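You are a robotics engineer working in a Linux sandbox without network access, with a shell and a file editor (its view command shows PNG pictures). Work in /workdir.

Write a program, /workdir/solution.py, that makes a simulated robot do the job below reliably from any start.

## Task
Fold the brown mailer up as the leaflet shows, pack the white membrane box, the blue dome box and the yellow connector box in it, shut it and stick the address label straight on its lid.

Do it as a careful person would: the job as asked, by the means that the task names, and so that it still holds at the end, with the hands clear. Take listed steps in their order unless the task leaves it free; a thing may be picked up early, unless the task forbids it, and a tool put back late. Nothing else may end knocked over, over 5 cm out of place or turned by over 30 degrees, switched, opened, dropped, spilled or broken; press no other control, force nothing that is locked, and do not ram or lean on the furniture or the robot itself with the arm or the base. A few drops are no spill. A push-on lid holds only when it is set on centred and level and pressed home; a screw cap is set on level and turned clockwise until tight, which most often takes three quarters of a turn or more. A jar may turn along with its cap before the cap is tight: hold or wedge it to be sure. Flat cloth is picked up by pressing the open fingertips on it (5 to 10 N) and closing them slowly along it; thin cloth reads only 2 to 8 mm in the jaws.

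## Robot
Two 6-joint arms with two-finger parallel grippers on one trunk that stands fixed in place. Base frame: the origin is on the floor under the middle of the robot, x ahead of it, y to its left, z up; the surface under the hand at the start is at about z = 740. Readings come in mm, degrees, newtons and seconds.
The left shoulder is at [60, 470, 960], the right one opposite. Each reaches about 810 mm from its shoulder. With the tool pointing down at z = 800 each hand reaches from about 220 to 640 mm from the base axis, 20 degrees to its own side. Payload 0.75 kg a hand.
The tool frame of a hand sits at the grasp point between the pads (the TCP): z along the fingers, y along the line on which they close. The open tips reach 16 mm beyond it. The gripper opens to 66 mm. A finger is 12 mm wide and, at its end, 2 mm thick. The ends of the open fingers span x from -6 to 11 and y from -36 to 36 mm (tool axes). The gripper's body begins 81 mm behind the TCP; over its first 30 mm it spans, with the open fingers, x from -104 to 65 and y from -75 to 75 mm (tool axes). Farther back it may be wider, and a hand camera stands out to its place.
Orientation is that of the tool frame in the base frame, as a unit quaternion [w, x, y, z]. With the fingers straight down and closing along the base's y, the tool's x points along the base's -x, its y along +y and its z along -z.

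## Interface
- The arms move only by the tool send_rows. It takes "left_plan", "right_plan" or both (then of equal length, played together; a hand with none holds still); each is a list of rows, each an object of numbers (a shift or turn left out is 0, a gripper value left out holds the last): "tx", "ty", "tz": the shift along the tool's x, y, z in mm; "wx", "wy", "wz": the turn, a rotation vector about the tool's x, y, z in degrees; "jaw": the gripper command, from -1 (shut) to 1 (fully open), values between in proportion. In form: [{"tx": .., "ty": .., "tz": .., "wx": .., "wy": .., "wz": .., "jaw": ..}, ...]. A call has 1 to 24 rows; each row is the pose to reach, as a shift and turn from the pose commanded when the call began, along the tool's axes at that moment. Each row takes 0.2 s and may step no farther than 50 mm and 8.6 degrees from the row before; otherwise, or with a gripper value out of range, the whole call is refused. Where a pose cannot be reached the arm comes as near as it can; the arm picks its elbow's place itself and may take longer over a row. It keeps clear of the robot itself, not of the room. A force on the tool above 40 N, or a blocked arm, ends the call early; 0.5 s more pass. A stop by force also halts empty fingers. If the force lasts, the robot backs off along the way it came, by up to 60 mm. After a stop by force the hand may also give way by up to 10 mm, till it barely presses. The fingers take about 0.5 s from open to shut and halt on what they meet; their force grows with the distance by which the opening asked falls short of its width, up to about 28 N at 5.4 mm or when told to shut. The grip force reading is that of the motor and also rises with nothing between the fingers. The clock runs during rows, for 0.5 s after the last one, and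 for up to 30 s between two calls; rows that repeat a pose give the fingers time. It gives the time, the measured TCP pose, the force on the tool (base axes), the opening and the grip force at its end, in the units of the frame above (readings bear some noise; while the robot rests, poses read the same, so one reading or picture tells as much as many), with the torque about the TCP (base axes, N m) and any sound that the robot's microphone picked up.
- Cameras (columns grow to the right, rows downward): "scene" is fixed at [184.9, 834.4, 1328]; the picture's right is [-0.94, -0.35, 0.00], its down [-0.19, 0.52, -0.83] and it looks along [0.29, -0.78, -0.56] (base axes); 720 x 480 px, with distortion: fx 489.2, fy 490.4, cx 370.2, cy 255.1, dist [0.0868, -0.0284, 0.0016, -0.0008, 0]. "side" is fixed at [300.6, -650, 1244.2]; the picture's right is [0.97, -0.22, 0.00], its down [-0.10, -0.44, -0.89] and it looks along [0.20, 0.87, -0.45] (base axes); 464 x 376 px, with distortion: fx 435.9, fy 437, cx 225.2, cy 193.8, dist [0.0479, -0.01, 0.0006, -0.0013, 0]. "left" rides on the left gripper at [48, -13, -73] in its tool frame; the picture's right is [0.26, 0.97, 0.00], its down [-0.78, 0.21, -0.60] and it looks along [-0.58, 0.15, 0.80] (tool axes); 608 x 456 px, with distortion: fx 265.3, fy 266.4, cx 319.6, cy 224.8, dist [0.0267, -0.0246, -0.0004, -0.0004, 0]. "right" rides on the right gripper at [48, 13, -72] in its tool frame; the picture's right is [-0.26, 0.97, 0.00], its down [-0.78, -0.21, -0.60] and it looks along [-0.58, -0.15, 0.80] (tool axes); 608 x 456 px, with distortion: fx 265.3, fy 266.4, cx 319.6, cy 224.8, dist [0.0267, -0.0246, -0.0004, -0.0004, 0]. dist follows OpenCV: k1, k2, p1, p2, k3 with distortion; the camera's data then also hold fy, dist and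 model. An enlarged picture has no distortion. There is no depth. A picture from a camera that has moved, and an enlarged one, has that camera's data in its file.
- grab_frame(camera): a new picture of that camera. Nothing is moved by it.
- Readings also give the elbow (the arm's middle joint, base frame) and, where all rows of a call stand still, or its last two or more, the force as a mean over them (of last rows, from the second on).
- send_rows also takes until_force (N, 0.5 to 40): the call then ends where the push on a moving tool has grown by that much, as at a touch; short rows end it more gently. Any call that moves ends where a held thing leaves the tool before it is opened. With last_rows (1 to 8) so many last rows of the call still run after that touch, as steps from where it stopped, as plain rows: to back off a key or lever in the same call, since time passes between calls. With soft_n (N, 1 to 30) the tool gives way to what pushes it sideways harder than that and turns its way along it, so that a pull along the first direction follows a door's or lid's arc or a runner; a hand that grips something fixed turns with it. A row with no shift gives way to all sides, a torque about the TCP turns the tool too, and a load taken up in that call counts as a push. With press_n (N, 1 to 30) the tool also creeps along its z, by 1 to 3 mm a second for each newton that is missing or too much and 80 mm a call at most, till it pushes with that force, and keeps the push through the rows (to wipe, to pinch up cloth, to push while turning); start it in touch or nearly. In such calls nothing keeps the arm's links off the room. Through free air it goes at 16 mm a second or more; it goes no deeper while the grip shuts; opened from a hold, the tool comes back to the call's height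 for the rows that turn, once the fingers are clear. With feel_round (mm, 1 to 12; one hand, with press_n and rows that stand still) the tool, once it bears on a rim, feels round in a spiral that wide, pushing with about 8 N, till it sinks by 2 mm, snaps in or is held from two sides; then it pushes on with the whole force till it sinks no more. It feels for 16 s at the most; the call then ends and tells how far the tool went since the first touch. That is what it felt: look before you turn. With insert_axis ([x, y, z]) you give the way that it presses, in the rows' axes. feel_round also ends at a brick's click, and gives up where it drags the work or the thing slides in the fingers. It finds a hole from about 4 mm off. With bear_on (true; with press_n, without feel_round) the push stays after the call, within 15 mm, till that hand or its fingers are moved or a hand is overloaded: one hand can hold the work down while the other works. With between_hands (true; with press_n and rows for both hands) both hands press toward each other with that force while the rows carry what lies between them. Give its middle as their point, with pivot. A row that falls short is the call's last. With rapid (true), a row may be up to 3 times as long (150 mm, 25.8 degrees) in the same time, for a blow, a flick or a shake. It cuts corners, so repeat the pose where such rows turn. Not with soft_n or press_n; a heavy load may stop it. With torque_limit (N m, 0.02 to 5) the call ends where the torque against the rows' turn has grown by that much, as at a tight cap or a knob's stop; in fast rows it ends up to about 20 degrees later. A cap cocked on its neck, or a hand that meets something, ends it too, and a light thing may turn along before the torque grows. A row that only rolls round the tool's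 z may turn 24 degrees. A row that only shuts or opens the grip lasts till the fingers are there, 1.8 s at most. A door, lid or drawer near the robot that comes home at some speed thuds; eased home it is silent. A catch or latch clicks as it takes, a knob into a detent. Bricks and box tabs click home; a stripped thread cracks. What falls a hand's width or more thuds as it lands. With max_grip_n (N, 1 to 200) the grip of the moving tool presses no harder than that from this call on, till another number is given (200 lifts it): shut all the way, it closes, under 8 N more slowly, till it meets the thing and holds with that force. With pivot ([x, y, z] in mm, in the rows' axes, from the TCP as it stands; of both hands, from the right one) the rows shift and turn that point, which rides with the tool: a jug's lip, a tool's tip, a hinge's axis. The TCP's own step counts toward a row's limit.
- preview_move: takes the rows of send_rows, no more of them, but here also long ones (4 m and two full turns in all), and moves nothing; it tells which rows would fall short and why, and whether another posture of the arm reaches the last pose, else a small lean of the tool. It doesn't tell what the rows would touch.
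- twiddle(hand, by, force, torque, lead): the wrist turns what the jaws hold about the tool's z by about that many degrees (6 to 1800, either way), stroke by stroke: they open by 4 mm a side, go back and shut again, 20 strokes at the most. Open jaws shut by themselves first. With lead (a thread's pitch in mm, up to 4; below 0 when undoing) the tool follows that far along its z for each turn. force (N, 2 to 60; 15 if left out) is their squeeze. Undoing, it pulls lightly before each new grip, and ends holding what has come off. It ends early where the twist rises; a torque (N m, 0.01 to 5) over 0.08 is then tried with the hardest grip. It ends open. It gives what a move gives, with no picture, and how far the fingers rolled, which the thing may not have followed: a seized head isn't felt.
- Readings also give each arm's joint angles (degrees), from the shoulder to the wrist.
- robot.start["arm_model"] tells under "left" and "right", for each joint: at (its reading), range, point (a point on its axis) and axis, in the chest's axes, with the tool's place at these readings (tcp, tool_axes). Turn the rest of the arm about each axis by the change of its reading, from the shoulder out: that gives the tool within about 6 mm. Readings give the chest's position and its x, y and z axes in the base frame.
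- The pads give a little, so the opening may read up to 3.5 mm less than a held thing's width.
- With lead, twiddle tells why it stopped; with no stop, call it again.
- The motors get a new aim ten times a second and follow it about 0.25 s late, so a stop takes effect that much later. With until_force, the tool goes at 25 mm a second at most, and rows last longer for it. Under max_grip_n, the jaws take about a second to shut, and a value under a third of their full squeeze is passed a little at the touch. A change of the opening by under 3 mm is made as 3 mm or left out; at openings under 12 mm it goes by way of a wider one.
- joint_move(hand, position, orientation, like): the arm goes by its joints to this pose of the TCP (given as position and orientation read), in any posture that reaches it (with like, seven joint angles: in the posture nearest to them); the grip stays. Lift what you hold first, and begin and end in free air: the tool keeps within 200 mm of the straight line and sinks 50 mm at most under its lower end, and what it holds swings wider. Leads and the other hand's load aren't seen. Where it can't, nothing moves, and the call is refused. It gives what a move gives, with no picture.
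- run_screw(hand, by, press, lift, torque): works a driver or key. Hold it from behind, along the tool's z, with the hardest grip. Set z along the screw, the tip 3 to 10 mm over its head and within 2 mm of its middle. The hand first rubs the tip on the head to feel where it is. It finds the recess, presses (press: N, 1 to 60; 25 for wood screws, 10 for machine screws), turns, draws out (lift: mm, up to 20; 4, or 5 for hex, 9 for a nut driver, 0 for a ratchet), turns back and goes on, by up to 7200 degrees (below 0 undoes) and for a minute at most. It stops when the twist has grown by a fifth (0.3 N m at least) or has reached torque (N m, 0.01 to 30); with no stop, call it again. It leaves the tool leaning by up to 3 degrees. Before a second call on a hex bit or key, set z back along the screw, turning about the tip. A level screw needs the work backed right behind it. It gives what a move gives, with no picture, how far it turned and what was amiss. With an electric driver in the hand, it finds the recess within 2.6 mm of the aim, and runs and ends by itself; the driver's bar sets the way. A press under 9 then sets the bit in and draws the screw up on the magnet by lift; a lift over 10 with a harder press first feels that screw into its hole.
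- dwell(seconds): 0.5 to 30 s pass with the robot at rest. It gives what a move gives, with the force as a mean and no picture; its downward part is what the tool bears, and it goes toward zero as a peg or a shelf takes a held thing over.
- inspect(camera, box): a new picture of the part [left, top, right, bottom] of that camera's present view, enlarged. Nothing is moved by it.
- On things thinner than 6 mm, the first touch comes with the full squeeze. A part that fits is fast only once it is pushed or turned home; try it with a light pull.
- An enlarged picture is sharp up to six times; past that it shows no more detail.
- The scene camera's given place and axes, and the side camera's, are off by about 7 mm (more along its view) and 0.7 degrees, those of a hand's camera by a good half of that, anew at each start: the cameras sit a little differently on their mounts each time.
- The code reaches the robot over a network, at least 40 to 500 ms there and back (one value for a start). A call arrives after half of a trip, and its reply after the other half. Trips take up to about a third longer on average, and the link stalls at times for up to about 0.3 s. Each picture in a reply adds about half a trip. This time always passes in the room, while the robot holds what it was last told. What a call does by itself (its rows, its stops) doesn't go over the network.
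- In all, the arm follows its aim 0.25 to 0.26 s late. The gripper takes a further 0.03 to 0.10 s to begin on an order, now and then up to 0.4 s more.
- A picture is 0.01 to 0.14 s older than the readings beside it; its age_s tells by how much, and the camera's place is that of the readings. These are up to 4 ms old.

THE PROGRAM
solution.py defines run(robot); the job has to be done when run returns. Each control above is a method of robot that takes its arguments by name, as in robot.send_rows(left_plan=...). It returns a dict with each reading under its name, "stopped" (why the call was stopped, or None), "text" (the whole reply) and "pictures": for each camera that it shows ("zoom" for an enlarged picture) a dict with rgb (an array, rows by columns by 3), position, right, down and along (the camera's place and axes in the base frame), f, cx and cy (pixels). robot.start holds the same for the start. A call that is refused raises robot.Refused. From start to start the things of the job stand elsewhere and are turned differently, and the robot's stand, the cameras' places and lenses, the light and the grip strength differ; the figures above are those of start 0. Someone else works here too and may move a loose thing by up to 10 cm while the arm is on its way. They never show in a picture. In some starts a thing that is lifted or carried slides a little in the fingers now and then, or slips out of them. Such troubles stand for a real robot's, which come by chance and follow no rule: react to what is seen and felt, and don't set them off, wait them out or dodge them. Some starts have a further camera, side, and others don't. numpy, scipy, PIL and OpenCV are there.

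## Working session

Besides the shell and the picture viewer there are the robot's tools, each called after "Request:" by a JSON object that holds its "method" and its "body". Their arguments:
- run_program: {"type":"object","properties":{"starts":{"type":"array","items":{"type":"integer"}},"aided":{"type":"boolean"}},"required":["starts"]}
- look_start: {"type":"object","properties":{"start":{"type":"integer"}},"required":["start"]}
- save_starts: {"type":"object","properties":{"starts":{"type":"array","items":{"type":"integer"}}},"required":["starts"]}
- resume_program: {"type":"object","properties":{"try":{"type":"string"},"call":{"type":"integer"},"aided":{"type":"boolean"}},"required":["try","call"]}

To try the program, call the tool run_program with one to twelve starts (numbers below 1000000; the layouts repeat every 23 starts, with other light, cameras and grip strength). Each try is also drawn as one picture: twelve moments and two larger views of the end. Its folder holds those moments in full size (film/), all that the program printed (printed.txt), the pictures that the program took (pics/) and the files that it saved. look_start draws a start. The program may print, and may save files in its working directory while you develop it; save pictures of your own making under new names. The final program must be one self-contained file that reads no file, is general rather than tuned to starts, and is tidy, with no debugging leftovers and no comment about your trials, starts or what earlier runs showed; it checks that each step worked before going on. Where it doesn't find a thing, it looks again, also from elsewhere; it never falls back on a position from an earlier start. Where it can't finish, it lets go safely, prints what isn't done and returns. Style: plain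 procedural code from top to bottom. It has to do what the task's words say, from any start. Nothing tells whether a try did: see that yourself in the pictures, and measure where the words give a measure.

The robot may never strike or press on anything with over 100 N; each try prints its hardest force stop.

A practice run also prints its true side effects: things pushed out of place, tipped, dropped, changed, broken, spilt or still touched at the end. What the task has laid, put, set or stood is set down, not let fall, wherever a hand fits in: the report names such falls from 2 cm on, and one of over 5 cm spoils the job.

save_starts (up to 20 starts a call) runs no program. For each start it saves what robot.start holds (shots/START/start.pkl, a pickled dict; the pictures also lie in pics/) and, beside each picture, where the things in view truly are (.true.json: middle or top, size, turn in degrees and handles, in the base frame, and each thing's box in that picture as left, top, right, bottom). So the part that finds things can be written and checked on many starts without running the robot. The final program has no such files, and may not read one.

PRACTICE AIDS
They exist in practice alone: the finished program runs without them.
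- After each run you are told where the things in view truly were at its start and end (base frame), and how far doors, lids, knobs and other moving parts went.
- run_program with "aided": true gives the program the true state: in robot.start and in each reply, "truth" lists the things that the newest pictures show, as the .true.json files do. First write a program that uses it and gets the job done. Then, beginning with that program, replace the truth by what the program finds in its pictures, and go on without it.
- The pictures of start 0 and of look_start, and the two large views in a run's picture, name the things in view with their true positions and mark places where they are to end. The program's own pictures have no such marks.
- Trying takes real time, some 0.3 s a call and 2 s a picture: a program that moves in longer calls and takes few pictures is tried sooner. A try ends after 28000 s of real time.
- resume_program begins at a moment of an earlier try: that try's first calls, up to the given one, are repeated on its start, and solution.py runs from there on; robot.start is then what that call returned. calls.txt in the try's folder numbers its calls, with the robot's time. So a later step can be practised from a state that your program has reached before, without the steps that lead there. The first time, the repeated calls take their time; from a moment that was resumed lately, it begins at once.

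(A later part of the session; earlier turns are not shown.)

```bash
cd /workdir; cat src/2_sight.py
```

```text
# ---------------------------------------------------------------- the things

def mirrored(outline):
    return [(-x, y) for x, y in outline[::-1]]


def mailer_panels():
    """Each panel's parent, a point on its crease, the crease's axis and its outline in the flat blank."""
    middle = {
        'base': (None, 0, [(93.2, -48.5), (93.2, 48.5)]),
        'front': ('base', -48.5, [(2, -86.5), (8, -90), (11, -97.5), (89.8, -97.5), (89.8, -48.5)]),
        'back': ('base', 48.5, [(89.8, 48.5), (89.8, 97.5)]),
        'lid': ('back', 97.5, [(82, 97.5), (82, 191)]),
        'tuck': ('lid', 191, [(77, 191), (77, 211), (76, 217), (72, 225), (64, 231), (57, 232.6)])}
    sides = {
        'front ear': ('front', 89.8, [(89.8, -95.5), (108.5, -94.5), (133.5, -79.5), (133.5, -55.5),
                                      (130, -51), (89.8, -51)]),
        'back ear': ('back', 89.8, [(89.8, 51), (130, 51), (133.5, 55.5), (133.5, 78.5), (108.5, 94), (89.8, 95)]),
        'wing': ('lid', 82, [(82, 100), (88, 101), (94, 104), (103, 112), (113, 126), (121, 139.5),
                             (121, 169.5), (82, 183.5)]),
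        'outer': ('base', 93.2, [(93.2, -49.7), (142.2, -49.7), (142.2, 49.7), (93.2, 49.7)]),
        'top': ('outer', 142.2, [(142.2, -45.7), (149, -45.7), (149, 45.7), (142.2, 45.7)]),
        'inner': ('top', 149, [(149, -45.7), (195, -42.7), (195, -10), (198, -8), (198, 8), (195, 10),
                               (195, 42.7), (149, 45.7)])}
    panels = {name: (parent, (0, y, 1.5), (np.sign(y), 0), half + mirrored(half))
              for name, (parent, y, half) in middle.items()}
    for (name, (parent, x, outline)), h in itertools.product(sides.items(), HANDS):
        panels[f'{h} {name}'] = (parent if parent in middle else f'{h} {parent}', (SIDE[h] * x, 0, 1.5),
                                 (0, -SIDE[h]), outline if h == RIGHT else mirrored(outline))
    return panels


def shape(panels, thickness, colour, gap):
    """A model: its panels, and points along their rims with the way out and the panel's number."""
    rim = []
    for number, (_, _, _, outline) in enumerate(panels.values()):
        for a, b in zip(np.array(outline, float), np.roll(outline, -1, 0)):
            n = max(round(norm(b - a) / gap), 1)
            dx, dy = unit(b - a)
            rim += [(*(a + (b - a) * (k + .5) / n), 0, dy, -dx, 0, number) for k in range(n)]
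    rim = np.array(rim)
    return dict(panels=panels, thickness=thickness, colour=colour,
                rim=rim[:, :3], out=rim[:, 3:6], part=rim[:, 6].astype(int))


def block(length, width, height, colour):
    half = [(length / 2, -width / 2), (length / 2, width / 2)]
    return dict(shape({'base': (None, None, None, half + mirrored(half))}, height, colour, 2.5),
                length=length, width=width)


MAILER, LABEL = 'mailer', 'label'
BLUE, YELLOW, WHITE = BOXES = ('blue box', 'yellow box', 'white box')
SHAPES = {MAILER: shape(mailer_panels(), 3, 'brown', 5), LABEL: block(76, 44, .3, 'white'),
          BLUE: block(62, 36, 16, 'blue'), YELLOW: block(56, 30, 16, 'yellow'), WHITE: block(100, 56, 16, 'white')}


def frames(angles, name=MAILER):
    """The frame of each panel with the creases folded by these angles."""
    found = {}
    for panel, (parent, point, axis, _) in SHAPES[name]['panels'].items():
        found[panel] = np.eye(4)
        if parent:
            R = rot(*np.multiply(axis, angles.get(panel, 0)))
            found[panel] = found[parent] @ pose(point - R @ point, R)
    return found


# ---------------------------------------------------------------- sight

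def corners(*sides):
    return np.array(list(itertools.product(*sides)), float)


FINGER = np.r_[corners((-4, 13), (-3, 5), (20,)), corners((-22, 31), (-1, 30), (-45, -72))]
GRIPPER = [corners((-30, 30), (-80, 80), (-72, -100)), corners((-120, -35), (-28, 28), (-90, -140)),
           corners((-42, 35), (-35, 35), (-96, -235))]
CELL = 4  # of the map of the table
MAP = np.stack(np.meshgrid(np.arange(120, 780, CELL), np.arange(-520, 600, CELL)), -1).astype(float)


def eye(view):
    """The pose of the camera that took a view."""
    h = view['hand']
    return forward(h, view['joints'] + S['offset'][h]) @ S['camera'][h] @ nudged(S['mount'][h])


def nudged(x):
    return pose(x[:3], rot(*x[3:6]))


def pixels(view, points):
    """Where points, given in the camera's frame, show in a view."""
    depth = np.maximum(points[..., 2:], 1)
    return np.clip(points[..., :2] / depth * view['focus'] + view['centre'], -9999, 9999)


def sample(image, at, outside=0):
    at = at.astype(np.float32)
    return cv2.remap(image, at[..., 0], at[..., 1], cv2.INTER_LINEAR, borderValue=outside).reshape(at.shape[:-1])


def cover(view, solids):
    """The pixels that convex solids cover, given by their corners in the camera's frame."""
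    mask = np.zeros(view['log'].shape[:2], np.float32)
    for points in solids:
        near = points[:, 2] < 8
        if near.all():
            continue
        a, b = points[near][:, None], points[~near][None]
        cuts = a + (b - a) * (8 - a[..., 2:]) / (b - a)[..., 2:]
        shown = pixels(view, np.r_[points[~near], cuts.reshape(-1, 3)])
        cv2.fillConvexPoly(mask, cv2.convexHull(np.int32(shown * 16)), 1, shift=4)
    return mask


def stated(shot):
    """The pose that a picture gives for its camera."""
    return pose(shot['position'], Rotation.from_matrix(np.c_[shot['right'], shot['down'], shot['along']]).as_matrix())


def snap(h):
    """A view from a hand's camera, with the pixels that the robot itself hides."""
    shot = S['robot'].grab_frame(camera=h)['pictures'][h]
    focus, centre = (shot['f'], shot.get('fy', shot['f'])), (shot['cx'], shot['cy'])
    K = np.array([[focus[0], 0, centre[0]], [0, focus[1], centre[1]], [0, 0, 1]])
    rgb = cv2.undistort(np.float32(shot['rgb']), K, np.array(shot.get('dist', np.zeros(5)), float))
    view = dict(hand=h, joints=inverse(h, stated(shot) @ inv(S['camera'][h]), joints(h)),
                focus=focus, centre=centre, log=np.log(cv2.GaussianBlur(rgb, (0, 0), .7) + 10))
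    solids = []
    for g in HANDS:
        upper, fore, tcp = (inv(eye(view)) @ T for T in links(g, joints(g) + S['offset'][g]))
        solids += [apply(tcp, (FINGER + (0, opening(g) / 2, 0)) * (1, s, 1)) for s in (-1, 1)]
        if g != h:
            solids += [apply(tcp, part) for part in GRIPPER + [corners((20, 72), (-28, 28), (-66, -100))]]
            solids += [apply(fore, corners((-40, 340), (-40, 40), (-30, 30))),
                       apply(upper, corners((-40, 90), (-45, 45), (-130, 330)))]
    view['hidden'] = cover(view, solids)
    view['hidden'][:4] = view['hidden'][-4:] = view['hidden'][:, :4] = view['hidden'][:, -4:] = 1
    return view


def tint(view, colour):
    """For each pixel, above 0 where it has the colour and about -1 on the bare table."""
    if colour not in view:
        r, g, b = np.moveaxis(view['log'] - S['grey'][view['hand']], -1, 0)
        warm, green, light = r - b, g - (r + b) / 2, (r + g + b) / 3
        if colour == 'brown':
            score = np.minimum(warm, .75) / .3 - 1 - 12 * np.maximum(green - .16, 0)
        elif colour == 'yellow':
            score = np.minimum(green / .15, warm / .42) - 1
        elif colour == 'blue':
            score = np.minimum(b - g, g - r) / .11 - 1
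        elif colour == 'white':
            score = light / .2 - 1 - 10 * np.maximum(np.hypot(warm - .1, 2 * green) - .2, 0)
            score = cv2.morphologyEx(score, cv2.MORPH_CLOSE, np.ones((5, 5)))  # closes the print
        else:
            grey = np.maximum(np.hypot(warm, 2 * green) / .18, abs(light) / .4)
            mat = np.maximum(np.hypot(warm + .42, 2 * green - .52) / .25, abs(light + .2) / .4)
            score = 1 - np.minimum(grey, mat)
        view[colour] = np.clip(score, -1.2, 1.5).astype(np.float32)
    return view[colour]


def chart(views, image_of, z):
    """A map of the level z: the mean of what the views show there, and 0 where none does."""
    total, count = 0, 0
    for view in views:
        at = pixels(view, apply(inv(eye(view)), np.dstack([MAP, np.full(MAP.shape[:2], z)])))
        seen = sample(view['hidden'], at, 1) == 0
        total, count = total + seen * sample(image_of(view), at), count + seen
    return np.float32(total / np.maximum(count, 1))


def balance(view):
    """Learn how the bare table looks in a camera."""
    shades = np.dstack([chart([view], lambda v: v['log'][..., k].copy(), TABLE) for k in range(3)])
    shades = shades[(abs(MAP - (450, 0)) < (160, 420)).all(-1)]
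    shades = shades[(shades.min(1) > 3.9) & (np.ptp(shades, axis=1) < .33)]
    if len(shades) < 200:
        raise Trouble('the table is not in view')
    S['grey'][view['hand']] = np.median(shades, 0)


def around(T, radius):
    return norm(MAP - T[:2, 3], axis=-1) < radius


def search(views, name, z, cells, yaws):
    """The pose, of those given, at which a thing's outline best matches the views, and how well (up to 1)."""
    model = SHAPES[name]
    image = chart(views, lambda view: np.clip(2 * tint(view, model['colour']), -1, 1), z + model['thickness'])
    outlines = [np.array(panel[3], float) for panel in model['panels'].values()]
    size = int(max(norm(o, axis=1).max() for o in outlines) / CELL) + 4
    best = (None, -99)
    for yaw in yaws:
        inside = np.zeros((2 * size + 1,) * 2, np.float32)
        for outline in outlines:
            cv2.fillPoly(inside, [np.int32((outline @ rot(z=yaw)[:2, :2].T / CELL + size) * 16)], 1, shift=4)
        ring = cv2.dilate(inside, np.ones((5, 5))) - inside
        score = cv2.filter2D(image, -1, inside / inside.sum() - ring / ring.sum(), borderType=cv2.BORDER_CONSTANT)
        _, top, _, (i, j) = cv2.minMaxLoc(np.where(cells, score / 2, -9))
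        if top > best[1]:
            best = (flat(*MAP[j, i], yaw, z), top)
    return best


def match(view, name, T, angles, leeway):
    """Pair the points of a thing's silhouette with the nearest edges of its colour in a view.

    Gives the points, their panels, the edges' pixels and normals, and how many points were in view.
    """
    model = SHAPES[name]
    placed = inv(eye(view)) @ T @ np.array(list(frames(angles, name).values()))
    mask = cover(view, [apply(F, [(x, y, z) for x, y in panel[3] for z in (0, model['thickness'])])
                        for F, panel in zip(placed, model['panels'].values())])
    F, points = placed[model['part']], model['rim'].copy()
    to_eye = inv(placed)[model['part'], :3, 3] - points
    points[:, 2] = model['thickness'] * ((to_eye[:, 2] > 0) != ((to_eye * model['out']).sum(1) > 0))
    there = np.einsum('nij,nj->ni', F[:, :3, :3], points) + F[:, :3, 3]
    at = pixels(view, there)
    along = pixels(view, there + np.einsum('nij,nj->ni', F[:, :3, :3], np.cross((0, 0, .1), model['out']))) - at
    normal = along[:, ::-1] * (-1, 1) * np.sign(to_eye[:, 2:]) / (norm(along, axis=1, keepdims=True) + 1e-9)
    probes = at[:, None] + np.array([-3, 2, 4])[:, None] * normal[:, None]
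    shown = (there[:, 2] > 20) & ~sample(view['hidden'], probes, 1).any(1) & (sample(mask, probes)[:, 1:] < .5).all(1)
    steps = np.arange(-leeway - 2, leeway + 2.1, .5)
    rays = at[:, None] + steps[:, None] * normal[:, None]
    shade = np.where(sample(view['hidden'], rays, 1) > 0, np.nan, sample(tint(view, model['colour']), rays))
    drop = np.nan_to_num((shade[:, :-6] - shade[:, 6:]) * (shade[:, :-6] > -.3) * (shade[:, 6:] < .3))
    steps = steps[3:-3]
    peak = (np.minimum(drop, 1.2) + .1 * drop - .5 * abs(steps) / leeway).argmax(1)
    drop *= abs(steps - steps[peak][:, None]) < 4
    weight = np.maximum(drop - .6 * drop.max(1, keepdims=True), 0)
    edge = at + normal * (weight @ steps / (weight.sum(1) + 1e-9))[:, None]
    good = shown & (drop.max(1) > .7)
    return points[good], model['part'][good], edge[good], normal[good], shown.sum()


def misses(view, pairs, placed):
    """By how many pixels paired points miss their edges, with the panels in these frames."""
    points, part, edge, normal, _ = pairs
    F = (inv(eye(view)) @ placed)[part]
    at = pixels(view, np.einsum('nij,nj->ni', F[:, :3, :3], points) + F[:, :3, 3])
    return ((at - edge) * normal).sum(1) + S['bloom'][view['hand']]


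def improve(miss_of, x, spread, scale):
    """A robust Gauss-Newton step on numbers expected within their spread of 0, and the doubt left in each."""
    miss = miss_of(x)
    J = np.array([miss_of(x + d) - miss for d in np.diag(spread) / 1000]).T * 1000
    change = np.zeros(len(x))
    for _ in range(6):
        weight = 1 / (scale ** 2 + (miss + J @ change) ** 2)
        doubt = inv(J.T * weight @ J + np.eye(len(x)))
        change = -doubt @ (J.T * weight @ miss + x / spread)
    return x + change * spread, np.sqrt(np.diag(doubt)) * spread


def fit(views, name, T, angles, spread, loose, leeways=(24, 16, 10, 6, 4, 3)):
    """Refine a thing's pose, and the angles of its loose creases, from its silhouette in the views."""
    spread = np.r_[spread, list(loose.values())]
    x = np.zeros(len(spread))

    def state(x):
        return T @ nudged(x), {**angles, **{n: angles.get(n, 0) + d for n, d in zip(loose, x[6:])}}

    def miss_of(x):
        there, folded = state(x)
        placed = there @ np.array(list(frames(folded, name).values()))
        return np.concatenate([misses(view, p, placed) for view, p in zip(views, pairs)])

    for leeway in leeways:
        pairs = [match(view, name, *state(x), leeway) for view in views]
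        x, doubt = improve(miss_of, x, spread, leeway / 4)
    hits = (abs(miss_of(x)) < 2).sum()
    return dict(pose=state(x)[0], angles=state(x)[1], pairs=pairs, hits=hits,
                share=hits / (sum(p[4] for p in pairs) + 1), doubt=dict(zip([*'xyzuvw', *loose], doubt)))


# ---------------------------------------------------------------- calibration

PIVOT = pose((0, 37, 0))  # the middle of the flat blank


def vantage(h, target, bearing, distance, height):
    """A pose within reach from which a hand's camera looks at a point, past the fingers."""
    inward = unit((SHOULDER[h] - target) * (1, 1, 0))
    bearing += heading(inward)
    level = pose(R=rot(z=bearing) @ rot(x=180))
    aim = (level @ S['camera'][h])[:3, :3] @ (0, -sin(12), cos(12))
    for pull in range(0, 500, 20):
        place = distance * toward(bearing) + pull * inward + (0, 0, height)
        axis = np.cross(aim, -unit(place))
        R = rot(*unit(axis) * np.degrees(np.arcsin(norm(axis)))) @ level[:3, :3]
        T = pose(target + place - R @ S['camera'][h][:3, 3], R)
        if norm(reach(h, T)) < 560:
            break
    return T


def overhead(h, x=290, y=230, turn=0):
    return pose((x, -SIDE[h] * y, 1050), rot(z=SIDE[h] * turn) @ rot(y=180))


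def survey(attempt=0):
    """Views of the whole table, from other places at each attempt."""
    views = []
    for x, y, turn in ((410, 380, 0), (430, 160, 45), (280, 230, 0)):
        for h in sorted(HANDS, key=lambda h: SIDE[h] * S['goal'][h][1, 3]):
            swing(h, overhead(h, x - 10 * attempt, y + 40 * attempt, turn + 12 * attempt), jaw=66)
        views += [snap(h) for h in HANDS]
    return views


def blank_in(view):
    """The flat blank as a single view shows it, free in all six ways."""
    T, _ = search([view], MAILER, TABLE, around(S[MAILER], 70), heading(S[MAILER][:, 0]) + np.arange(-18, 19, 6))
    return fit([view], MAILER, T, {}, (30, 30, 15, 4, 4, 8), {}, (30, 24, 16, 10, 6, 4, 3, 3))


def finger_ends(view, inset=0):
    """Where the near corners of the open fingers' ends should show in a view."""
    h = view['hand']
    ends = corners((4.7 - inset,), (-33.3 - inset, 33.3 + inset), (-inset,))
    return pixels(view, apply(inv(S['camera'][h] @ nudged(S['mount'][h])), ends))


def finger_pixels(views):
    """Where those corners show in a hand's views: the fingers are all that is dark in every one."""
    found = []
    light = np.exp(np.percentile([view['log'][..., 1] for view in views], 70, axis=0)).astype(np.float32)
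    for end, root in zip(finger_ends(views[0]), finger_ends(views[0], 4)):
        patch = end + np.stack(np.meshgrid(*[np.arange(-26, 26, .25)] * 2), -1)
        shade = sample(light, patch)
        dark = patch[shade < np.mean(np.percentile(shade, (3, 70)))]
        found.append(dark[np.argmax(dark @ (end - root))])
    return np.array(found)


def adjust(views):
    """Find the offsets of the joints and the cameras with which all views of the blank agree; tell whether they do."""
    def miss_of(x):
        for h, part in zip(HANDS, (x[:13], x[13:26])):
            S['offset'][h], S['mount'][h], S['bloom'][h] = np.split(part, (6, 12))
        S[MAILER] = start @ flat(*x[26:], 0)
        placed = np.array([S[MAILER]] * len(SHAPES[MAILER]['panels']))
        return np.concatenate([misses(view, pairs, placed) for view, pairs in seen] +
                              [np.repeat(finger_ends(view) - ends, 40) for view, ends in fingers])

    fingers = [(own[0], finger_pixels(own)) for h in HANDS for own in [[v for v in views if v['hand'] == h]]]
    seen = [(view, found['pairs'][0]) for view, found in zip(views, map(blank_in, views))
            if found['share'] > .7 and found['hits'] > 40]
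    if min(sum(view['hand'] == h for view, _ in seen) for h in HANDS) < 5:
        return False
    spread = np.r_[[1, .6, .6, 2, 2, 3, 3, 3, 5, .4, .4, .4, 1] * 2, 40, 40, 8]
    start, x = S[MAILER], np.zeros(len(spread))
    for scale in (30, 10, 3, 2, 2):
        x, _ = improve(miss_of, x, spread, scale)
    return np.mean(abs(miss_of(x)) < 1.5) > .9


def calibrate():
    """Find the blank and look at it from all sides with both hands."""
    for attempt in range(4):
        views = survey(attempt)
        for view in views[-2:]:
            balance(view)
        S[MAILER], score = search(views, MAILER, TABLE, True, range(0, 360, 6))
        if score < .3:
            continue
        for h in HANDS:
            for place in ((0, 200, 330), (70, 140, 205), (130, 20, 280), (0, 0, 230),
                          (-130, 20, 280), (-70, 140, 205), (0, 220, 200)):
                swing(h, vantage(h, (S[MAILER] @ PIVOT)[:3, 3], *place))
                views.append(snap(h))
            swing(h, overhead(h))
        if adjust(views):
            return views
    raise Trouble('the views of the mailer do not agree')


# ---------------------------------------------------------------- keeping track

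def level(T, z):
    return flat(*T[:2, 3], heading(T[:, 0]), z)


def locate(name, views, z, near=None):
    """Find a box or the label at a level; tell whether it is there."""
    cells = MAP[..., 1] < -60 if name == LABEL else ~around(S[LABEL], 100)
    T, score = search(views, name, z, cells if near is None else around(near, 130), range(-180, 0, 4))
    found = fit(views, name, T, {}, (10, 10, .5, .3, .3, 8), {}, (10, 6, 4, 3))
    if score < .4 or found['share'] < .4 or found['hits'] < 20:
        return False
    S[name] = level(found['pose'], z)
    return True


def find(name, z):
    if not any(locate(name, survey(attempt), z) for attempt in range(3)):
        raise Trouble(f'the {name} is nowhere to be seen')


def track(views, guesses):
    """Update the mailer's pose and creases from the views; each guess names creases that may stand otherwise."""
    loose = {name: 25 if any(name in guess for guess in guesses) else 5 for name in S['angles']}

    def best(poses, guesses, leeways):
        return max((fit(views, MAILER, T, {**S['angles'], **guess}, (20, 20, .5, .3, .3, 6), loose, leeways)
                    for T in poses for guess in guesses), key=lambda found: found['share'] * (found['hits'] > 30))

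    found = best([S[MAILER]], ({}, *guesses), (24, 16, 10, 6, 4, 3))
    if found['share'] < .6:
        places = [S[MAILER] @ flat(*shift, 0) for shift in corners((-70, 0, 70), (-70, 0, 70), (-12, 12))]
        found = best([level(best(places, [{}], (50, 40, 30, 20, 10, 5))['pose'], TABLE)], ({}, *guesses), (16, 10, 6, 4, 3))
    if found['share'] < .6 or found['hits'] <= 30:
        return False
    S[MAILER], S['angles'] = level(found['pose'], TABLE), found['angles']
    return True


def look(*guesses):
    """See where the mailer lies and how far its creases are folded."""
    if not track([snap(h) for h in HANDS], guesses):
        raise Trouble('the mailer is not where it should be')
```

```bash
cd /workdir; wc src/*; sed -n 1,420p src/3_job.py
```

```text
  269  1381  9384 src/1_arm.py
  425  2732 20393 src/2_sight.py
  786  4062 31032 src/3_job.py
 1480  8175 60809 total
# ---------------------------------------------------------------- small moves

X, Y, Z = np.eye(3)
SLACK = np.zeros(3)


def at(h, p, body, jaw, aside=0):
    """A hand's pose, given in the mailer's frame."""
    return S[MAILER] @ tool(h, p, body, jaw, aside)


def on(h, panel, angles, p, body, jaw=Z, aside=0):
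    """A hand's pose, given from the middle of the card in the flat blank and folded along with a panel."""
    return S[MAILER] @ frames(angles)[panel] @ pose(1.5 * Z) @ tool(h, p, body, jaw, aside)


def spot(panel, angles, p):
    return apply(frames(angles)[panel], p + 1.5 * Z)


def force(x, y, z):
    return S[MAILER][:3, :3] @ (x, y, z)


def stay(h, rows=2, **how):
    step(h, [S['goal'][h]] * rows, **how)


def rise(h, height, **how):
    move(h, up(S['goal'][h], height), **how)


def bear(h, T, newtons, jaw=0):
    """Come down on a spot and bear on it."""
    swing(h, up(T, 70), up(T, 8), jaw=jaw, grip=200)
    move(h, T, speed=20)
    step(h, [tip(h)], push=-newtons * Z)


def lift_off(h):
    step(h, [up(S['goal'][h], z) for z in (2, 8)], push=SLACK)
    rise(h, 62)


def leaning(p):
    """A pose of the left hand at p, leaning as little as its reach and the robot's trunk allow."""
    inward = unit((SHOULDER[LEFT] - p) * (1, 1, 0))
    poses = [tool(RIGHT, p, k * inward + (max(300 - p[0], 0) / 250, .15, 1), Y) for k in np.arange(0, .7, .05)]
    return next((T for T in poses if norm(reach(LEFT, T)) < 520), poses[-1])


def slide(start, end, newtons):
    """Bear on a thing and draw it over the table."""
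    path = [leaning(p) for p in np.linspace(start, end, 5)]
    bear(LEFT, path[0], newtons)
    move(LEFT, *path, speed=90, push=3.3 * unit(end - start) - newtons * Z)
    lift_off(LEFT)


def pinch(h, what):
    stay(h, 3, jaw=0, grip=200)
    if opening(h) < 1:
        raise Trouble(f'the {h} hand missed the {what}')


# ---------------------------------------------------------------- clearing the table

ROOM = flat(382, 175, 0)  # the middle of the room in which the blank is turned


def from_shoulder(p):
    return norm(p[..., :2] - SHOULDER[LEFT][:2], axis=-1)


def within_reach(p, margin=0):
    return (from_shoulder(p) < 572 - margin) & (p[..., 0] > 275 + margin)


def grasp(T):
    """The left hand's pose on a box."""
    return pose(T[:3, 3] + 4 * Z, rot(z=wrap(heading(T[:, 0]) + 45, 180) - 45) @ rot(y=180))


def holds(name):
    return abs(opening(LEFT) - SHAPES[name]['width']) < 5


def approach(name):
    """Bring the left hand over a box and see it from there."""
    for _ in range(4):
        before = S[name]
        swing(LEFT, up(grasp(before) if within_reach(before[:, 3]) else leaning(before[:3, 3]), 85), jaw=66)
        if not locate(name, [snap(LEFT)], TABLE, before):
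            rise(LEFT, 150)
            find(name, TABLE)
        elif norm((S[name] - before)[:, 3]) < 15:
            return
    raise Trouble(f'the {name} does not stay in its place')


def clearance(name):
    """For each cell of the map, how far it is from all but this box and the bare table."""
    return distance_from(~S['bare'] + sum(footprint(other) for other in (MAILER, *BOXES) if other != name))


def footprint(name):
    mask = np.zeros(MAP.shape[:2], np.uint8)
    for F, panel in zip(frames(S['angles'], name).values(), SHAPES[name]['panels'].values()):
        outline = apply(S[name] @ F, [(x, y, 0) for x, y in panel[3]])[:, :2]
        cv2.fillPoly(mask, [np.int32((outline - MAP[0, 0]) / CELL * 16)], 1, shift=4)
    return mask


def distance_from(mask):
    return CELL * cv2.distanceTransform(np.uint8(mask == 0), cv2.DIST_L2, 5)


def fetch(name):
    """Slide a box that lies too far off into reach, by the shortest free way."""
    start = S[name][:3, 3] + 16 * Z
    gap = clearance(name) - SHAPES[name]['length'] / 2 - 5
    ends = MAP[within_reach(MAP, 25) & ~within_reach(MAP, 50)]
    ways = start[:2] + np.linspace(.2, 1, 9)[:, None] * (ends - start[:2])[:, None]
    cost = norm(ends - start[:2], axis=1) + 10 * np.maximum(5 - sample(gap, (ways - MAP[0, 0]) / CELL, -99), 0).mean(1)
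    slide(start, np.r_[ends[cost.argmin()], start[2]], 8)


def pick(name):
    for _ in range(5):
        approach(name)
        if not within_reach(S[name][:, 3]):
            fetch(name)
            S[name] = flat(*S['goal'][LEFT][:2, 3], heading(S[name][:, 0]))
            continue
        T, width = grasp(S[name]), SHAPES[name]['width']
        swing(LEFT, up(T, 60), up(T, 25), jaw=width + 16, grip=15)
        move(LEFT, T, speed=50)
        stay(LEFT, 5, jaw=width - 12)
        if holds(name):
            return
        stay(LEFT, jaw=width + 16)
        rise(LEFT, 85)
    raise Trouble(f'the {name} cannot be picked up')


def in_the_way(name):
    p = S[name][:3, 3]
    return footprint(name)[around(ROOM, 228)].any() or p[1] < ROOM[1, 3] + 100 or not within_reach(p, 7)


def park(name):
    """Put a box down at the side, within reach and clear of the folding."""
    pick(name)
    size = np.ones((SHAPES[name]['width'] // CELL, SHAPES[name]['length'] // CELL))
    gap = cv2.erode(np.minimum(clearance(name), distance_from(around(ROOM, 220))), size)
    cost = np.where(within_reach(MAP, 25), norm(MAP - (590, 400), axis=-1) + 50 * np.maximum(24 - gap, 0), np.inf)
    place = flat(*MAP.reshape(-1, 2)[cost.argmin()], 0)
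    move(LEFT, up(S['goal'][LEFT], 28), up(grasp(place), 28), up(grasp(place), 8), up(grasp(place), .5), speed=150)
    arrived = holds(name)
    stay(LEFT, jaw=SHAPES[name]['width'] + 16)
    rise(LEFT, 85, jaw=66)
    if not (arrived and locate(name, [snap(LEFT)], TABLE, place)):
        find(name, TABLE)


def take_stock():
    """Find the things, and the bare table between them."""
    views = calibrate()
    for name, z in ((LABEL, FEEDER), *((name, TABLE) for name in BOXES)):
        if not locate(name, views, z):
            find(name, z)
    bare = cv2.medianBlur(chart(views, lambda view: tint(view, 'bare'), TABLE), 5) > -.2
    S['bare'] = bare | (distance_from(sum(footprint(name) for name in (MAILER, *BOXES))) < 24)


def watch():
    """Have the right hand's camera overlook the room."""
    swing(RIGHT, vantage(RIGHT, ROOM[:3, 3], 20, 410, 330), jaw=66)


def clear_table():
    swing(RIGHT, overhead(RIGHT, 330, 400))
    for _ in range(8):
        names = list(filter(in_the_way, BOXES))
        if not names:
            return
        park(min(names, key=lambda name: from_shoulder(S[name][:, 3])))
    raise Trouble('the boxes are still in the way')


# ---------------------------------------------------------------- the flat blank

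FEEDER = TABLE + 75
STATION = flat(345, 195, -90)
# A point on each edge panel's crease, the heading in which the panel lies from there, and its width.
EDGES = {'left inner': (-149, 20, 180, 46), 'right inner': (149, -20, 0, 46),
         'front': (-30, -48.5, -90, 49), 'tuck': (-25, 191, 90, 41.6)}


def astride(edge, inset, height, tilt, width, lean=0):
    """A pose with the jaws across a crease, the inner finger so far inside it and the hand tilted inward."""
    x, y, outward, _ = edge
    s = -np.sign(lean) or np.sign(cos(heading(S[MAILER][:, 0]) + outward - 60))
    return S[MAILER] @ flat(x, y, outward, 0) @ tool(RIGHT, (-inset, 0, height + 5 * abs(lean)), (-sin(tilt), lean, cos(tilt)),
                                                    (s * cos(tilt), 0, s * sin(tilt)), -s * width / 2)


def prise(name):
    """Raise an edge panel off the table: one finger bears on the card inside the crease, the other squeezes its rim."""
    edge = EDGES[name]
    wide = edge[3]
    inset = min(62 - wide, 14)
    S['angles'].setdefault(name, 0)

    def hand(height, tilt, width, slip=0):
        return astride(edge, inset + slip, height, tilt, width)

    for _ in range(9):
        swing(LEFT, hand(70, 0, 66), jaw=66, grip=12 if 'inner' in name else 17)
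        look({name: 0}, {name: 20}, {name: 40})
        angle = S['angles'][name]
        if angle > 29:
            return
        if norm((hand(70, 0, 66) - S['goal'][LEFT])[:, 3]) > 25:
            continue
        tilt = -2.5 if angle < 5 else 0
        move(LEFT, hand(50, tilt, 66), hand(10, tilt, 66))
        step(LEFT, [hand(z, tilt, 66) for z in (7, 4, 3.5)])
        stay(LEFT, 1, push=-18 * Z)
        step(LEFT, [hand(3.5, tilt, 65), hand(3.5, tilt, 64)], jaw=wide - 4 - angle / 2)
        arc = [hand(3.5 + 2 * sin(t), t, inset * cos(t) + np.sqrt(wide ** 2 - (inset * sin(t)) ** 2) - angle / 5, t / 10)
               for t in (14, 28, 42)]
        move(LEFT, *arc, turn=42, push=force(*-2 * toward(edge[2])) - 25 * Z)
        width = min(opening(LEFT) + 4, 66)
        step(LEFT, [hand(5.5, 42, width, 4)], jaw=width, push=-3 * Z)
        step(LEFT, [hand(z, 42, width + f * (66 - width), 4) for z, f in ((6, .4), (7, .7), (8, .9), (10, 1))],
             jaw=66, push=SLACK)
        move(LEFT, hand(35, 42, 66), hand(70, 0, 66))
    raise Trouble(f'the {name} panel does not come up')


def seize(name, edge, lean=0):
    """Close the left hand on a raised panel, which stands it up between the fingers."""
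    for _ in range(3):
        if lean:
            look({name: 30})
        else:
            prise(name)
        swing(LEFT, astride(edge, 10, 70, -3, 64, lean), astride(edge, 10, 12, -3, 64, lean), jaw=64, grip=12)
        move(LEFT, astride(edge, 10, 3, 0, 64, lean), speed=25)
        stay(LEFT, push=-18 * Z)
        move(LEFT, astride(edge, 10, 3, 3, 40, lean), astride(edge, 10, 3, 3, 16, lean), jaw=16, speed=10)
        move(LEFT, astride(edge, 0, 6, 0, 0, lean), jaw=0, push=-2 * Z, speed=8, grip=200)
        if 1 < opening(LEFT) < 6:
            S['angles'][name] = 88
            return
        stay(LEFT, jaw=64, push=SLACK)
        rise(LEFT, 70)
    raise Trouble(f'the {name} panel cannot be gripped')


def centre():
    """Draw the blank into the middle of the room."""
    goal = np.array([382, 155, TABLE])
    for _ in range(5):
        middle = (S[MAILER] @ PIVOT)[:3, 3]
        ahead = 70 * unit((SHOULDER[LEFT] - middle) * (1, 1, 0)) + 3 * Z
        swing(LEFT, up(leaning(middle + ahead), 120), jaw=66)
        look()
        middle = (S[MAILER] @ PIVOT)[:3, 3]
        if norm(middle - goal) < 22:
            return
        slide(middle + ahead, goal + ahead, 14)
        S[MAILER] = pose(goal - middle) @ S[MAILER]
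    raise Trouble('the blank does not follow the hand')


def lay_ready():
    """Turn the blank by its edge panels until its front faces the robot."""
    centre()
    watch()
    for _ in range(5):
        yaw = heading(S[MAILER][:, 0])
        if span(S[MAILER], STATION, 14, 7) < 1:
            return
        strokes = {name: np.clip(wrap(-90 - yaw), -5 - a, 132 - a) for name in EDGES
                   for a in [wrap(yaw + EDGES[name][2])] if 5 < a < 132}
        name = max(strokes, key=lambda name: abs(strokes[name]))
        seize(name, EDGES[name])
        turn = strokes[name] + wrap(yaw - heading(S[MAILER][:, 0]))
        start = S[MAILER] @ PIVOT
        end = pose((STATION @ PIVOT)[:3, 3], rot(z=turn) @ start[:3, :3])
        move(LEFT, *[mix(start, end, f) @ inv(start) @ S['goal'][LEFT] for f in np.arange(1, 9) / 8], speed=120, push=SLACK)
        S[MAILER], S['angles'][name] = end @ inv(PIVOT), 52
        move(LEFT, astride(EDGES[name], 6, 7, 0, 50), jaw=50, speed=20)
        move(LEFT, astride(EDGES[name], 14, 70, 0, 66), jaw=66)
        look({name: 40})
    raise Trouble('the blank cannot be turned')


def raise_edges():
    for name in ('left inner', 'right inner', 'front'):
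        if S['angles'].get(name, 0) < 35:
            prise(name)


# ---------------------------------------------------------------- the long walls

def back_wall():
    """Lead the back wall over by the tuck flap and press it down so far that it springs back upright."""
    def lead(wall, lid=0, tuck=None):
        tuck = np.interp(wall, (0, 90, 150), (90, 8, -8)) if tuck is None else tuck
        return on(LEFT, 'tuck', {'back': wall, 'lid': lid, 'tuck': tuck}, (25, 195, 0), Y)

    def holder(*p):
        return at(RIGHT, p, (.4, -.31, 1), (-1, -.08, 0))

    def presser(wall, lid):
        return at(RIGHT, spot('lid', {'back': wall, 'lid': lid}, (25, 108, -3)), (.5, 0, 1), -X)

    seize('tuck', EDGES['tuck'])
    S[MAILER] = flat(350, 135, -90)
    move(LEFT, astride(EDGES['tuck'], 0, 6, 0, 0), speed=120)
    look()
    swing(RIGHT, holder(150, -25, 130))
    bear(RIGHT, holder(76, -26, 3), 18)
    for part in ((10, 25), (40, 55, 70), (85, 100), (110, 117)):
        move(LEFT, *map(lead, part), speed=70, push=force(0, -2 * sin(part[-1]), 2 * cos(part[-1]) - 2))
    play({LEFT: [lead(117)], RIGHT: [up(S['goal'][RIGHT], z) for z in (2, 8)]}, {}, {LEFT: -3 * Z, RIGHT: SLACK})
    move(RIGHT, holder(140, -30, 50), holder(200, -25, 110))
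    S[MAILER] = mix(S[MAILER], flat(418, 100, -90), .4)
    move(LEFT, lead(128), lead(135), speed=70)
    S[MAILER] = flat(418, 100, -90)
    S['angles'].update(back=138, lid=26, tuck=-20)
    move(LEFT, lead(135, 10, -10), lead(138, 26, -20), speed=70)
    look()

    swing(RIGHT, at(RIGHT, (150, 40, 130), (.42, 0, 1), -X))
    move(RIGHT, up(presser(138, 26), 60), up(presser(138, 26), 8))
    for wall, lid, newtons in ((141, 22, 12), (146, 17, 20), (150, 12, 21), (152, 10, 19), (152, 10, 16)):
        T = presser(wall, lid)
        if wall > 141:  # the ears, which meet the side flaps, yield slowly
            T[2, 3] = max(T[2, 3], tip(RIGHT)[2, 3] - 3.5)
        play({RIGHT: [mix(S['goal'][RIGHT], T, f) for f in (.3, .6, .8, 1, 1)], LEFT: [lead(wall, lid, 144 - wall - lid)]},
             {}, {RIGHT: force(0, -newtons / 10, -newtons), LEFT: SLACK})
    wait(2)
    S['angles'].update({'back': 135, 'lid': 0, 'tuck': 0, 'left back ear': -35, 'right back ear': -35})
    play({RIGHT: line(RIGHT, [presser(150, 0), presser(138, 0), up(presser(138, 0), 10)], 25),
          LEFT: line(LEFT, [lead(150, 0, -10), lead(140, 0, -8), lead(135, 0, -6)], 45)}, {}, {RIGHT: SLACK, LEFT: -Z})
    move(RIGHT, up(presser(135, 0), 60), at(RIGHT, (200, 30, 130), (.42, 0, 1), -X))
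    S['angles'].update(back=92, tuck=20)
    move(LEFT, lead(120), lead(108), lead(96), speed=100, push=SLACK)
    stay(LEFT, jaw=40)
    move(LEFT, back(lead(96), 60), at(LEFT, (120, -40, 240), (.1, -.1, 1), -Y))
    look({'back': 80, 'tuck': 30})
    if S['angles']['back'] < 78:
        raise Trouble('the back wall springs back')


def front_hold(h, height, tilt=-8):
    return astride((-55 if h == LEFT else 45, -48.5, -90, 49), 0, height, tilt, 0, .25 * SIDE[h])


def let_go(h):
    stay(h, 1, push=SLACK)
    step(h, [up(S['goal'][h], z) for z in (4, 8)], jaw=30)
    rise(h, 100)


def front_wall():
    """Stand the front wall up and hold the mailer down by it."""
    edge = (-55, -48.5, -90, 49)
    swing(LEFT, astride(edge, 10, 150, -3, 64, -.25), jaw=64)
    seize('front', edge, -.25)
    S[MAILER] = flat(364, 132, -90)
    move(LEFT, front_hold(LEFT, 6), speed=100)
    move(LEFT, front_hold(LEFT, 5), push=-15 * Z)
    look({'front': 80})


def change_hands():
    """Pass the front wall to the right hand."""
    swing(RIGHT, front_hold(RIGHT, 150), jaw=40)
    look()
    move(RIGHT, front_hold(RIGHT, 70), front_hold(RIGHT, 6), speed=120)
    pinch(RIGHT, 'front wall')
    let_go(LEFT)
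    move(LEFT, at(LEFT, (170, -60, 150), (.2, -.1, 1), Y))
    S[MAILER] = flat(380, 40, -79)
    move(RIGHT, front_hold(RIGHT, 6), speed=100)
    move(RIGHT, front_hold(RIGHT, 5), push=-15 * Z)
    swing(LEFT, at(LEFT, (210, -20, 150), (.8, 0, 1), -X))
    look()


# ---------------------------------------------------------------- the sides

def fold_ear(h, wall):
    """Sweep an ear inward, with shut fingers, almost flat against its wall."""
    s, name = (1 if wall == 'back' else -1), f'{h} {wall} ear'
    start = int(np.clip(S['angles'].get(name, 0), -45, 40))

    def hand(p, k=0):
        if wall == 'front':
            return at(h, p, (.15, -.05 - .2 * k, 1), X)
        return at(h, p, (.82 + k * (.14 if h == LEFT else -.25), .05 - .44 * k, 1), toward(160 + 30 * min(k, 1)))

    def folded(angle):
        return {wall: 84 + 2 * s, f'right {wall} ear': angle, name: angle}

    def behind(angle):
        p = spot(f'right {wall} ear', folded(angle), (122, s * (61 + np.clip(angle, 0, 100) / 10), -7))
        return hand(p, np.interp(angle, (0, 80, 110, 168), (0, 1, 1, 1.3)))

    def push(angle):
        return force(*1.3 * frames(folded(angle))[name][:3, 2])

    y = s * (62 - 44 * sin(min(start, 0)))
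    move(h, hand((150, y, 80)), hand((135, y, 22)), behind(min(start, 0) - 8), jaw=0, speed=120)
    S['angles'][name] = 90
```

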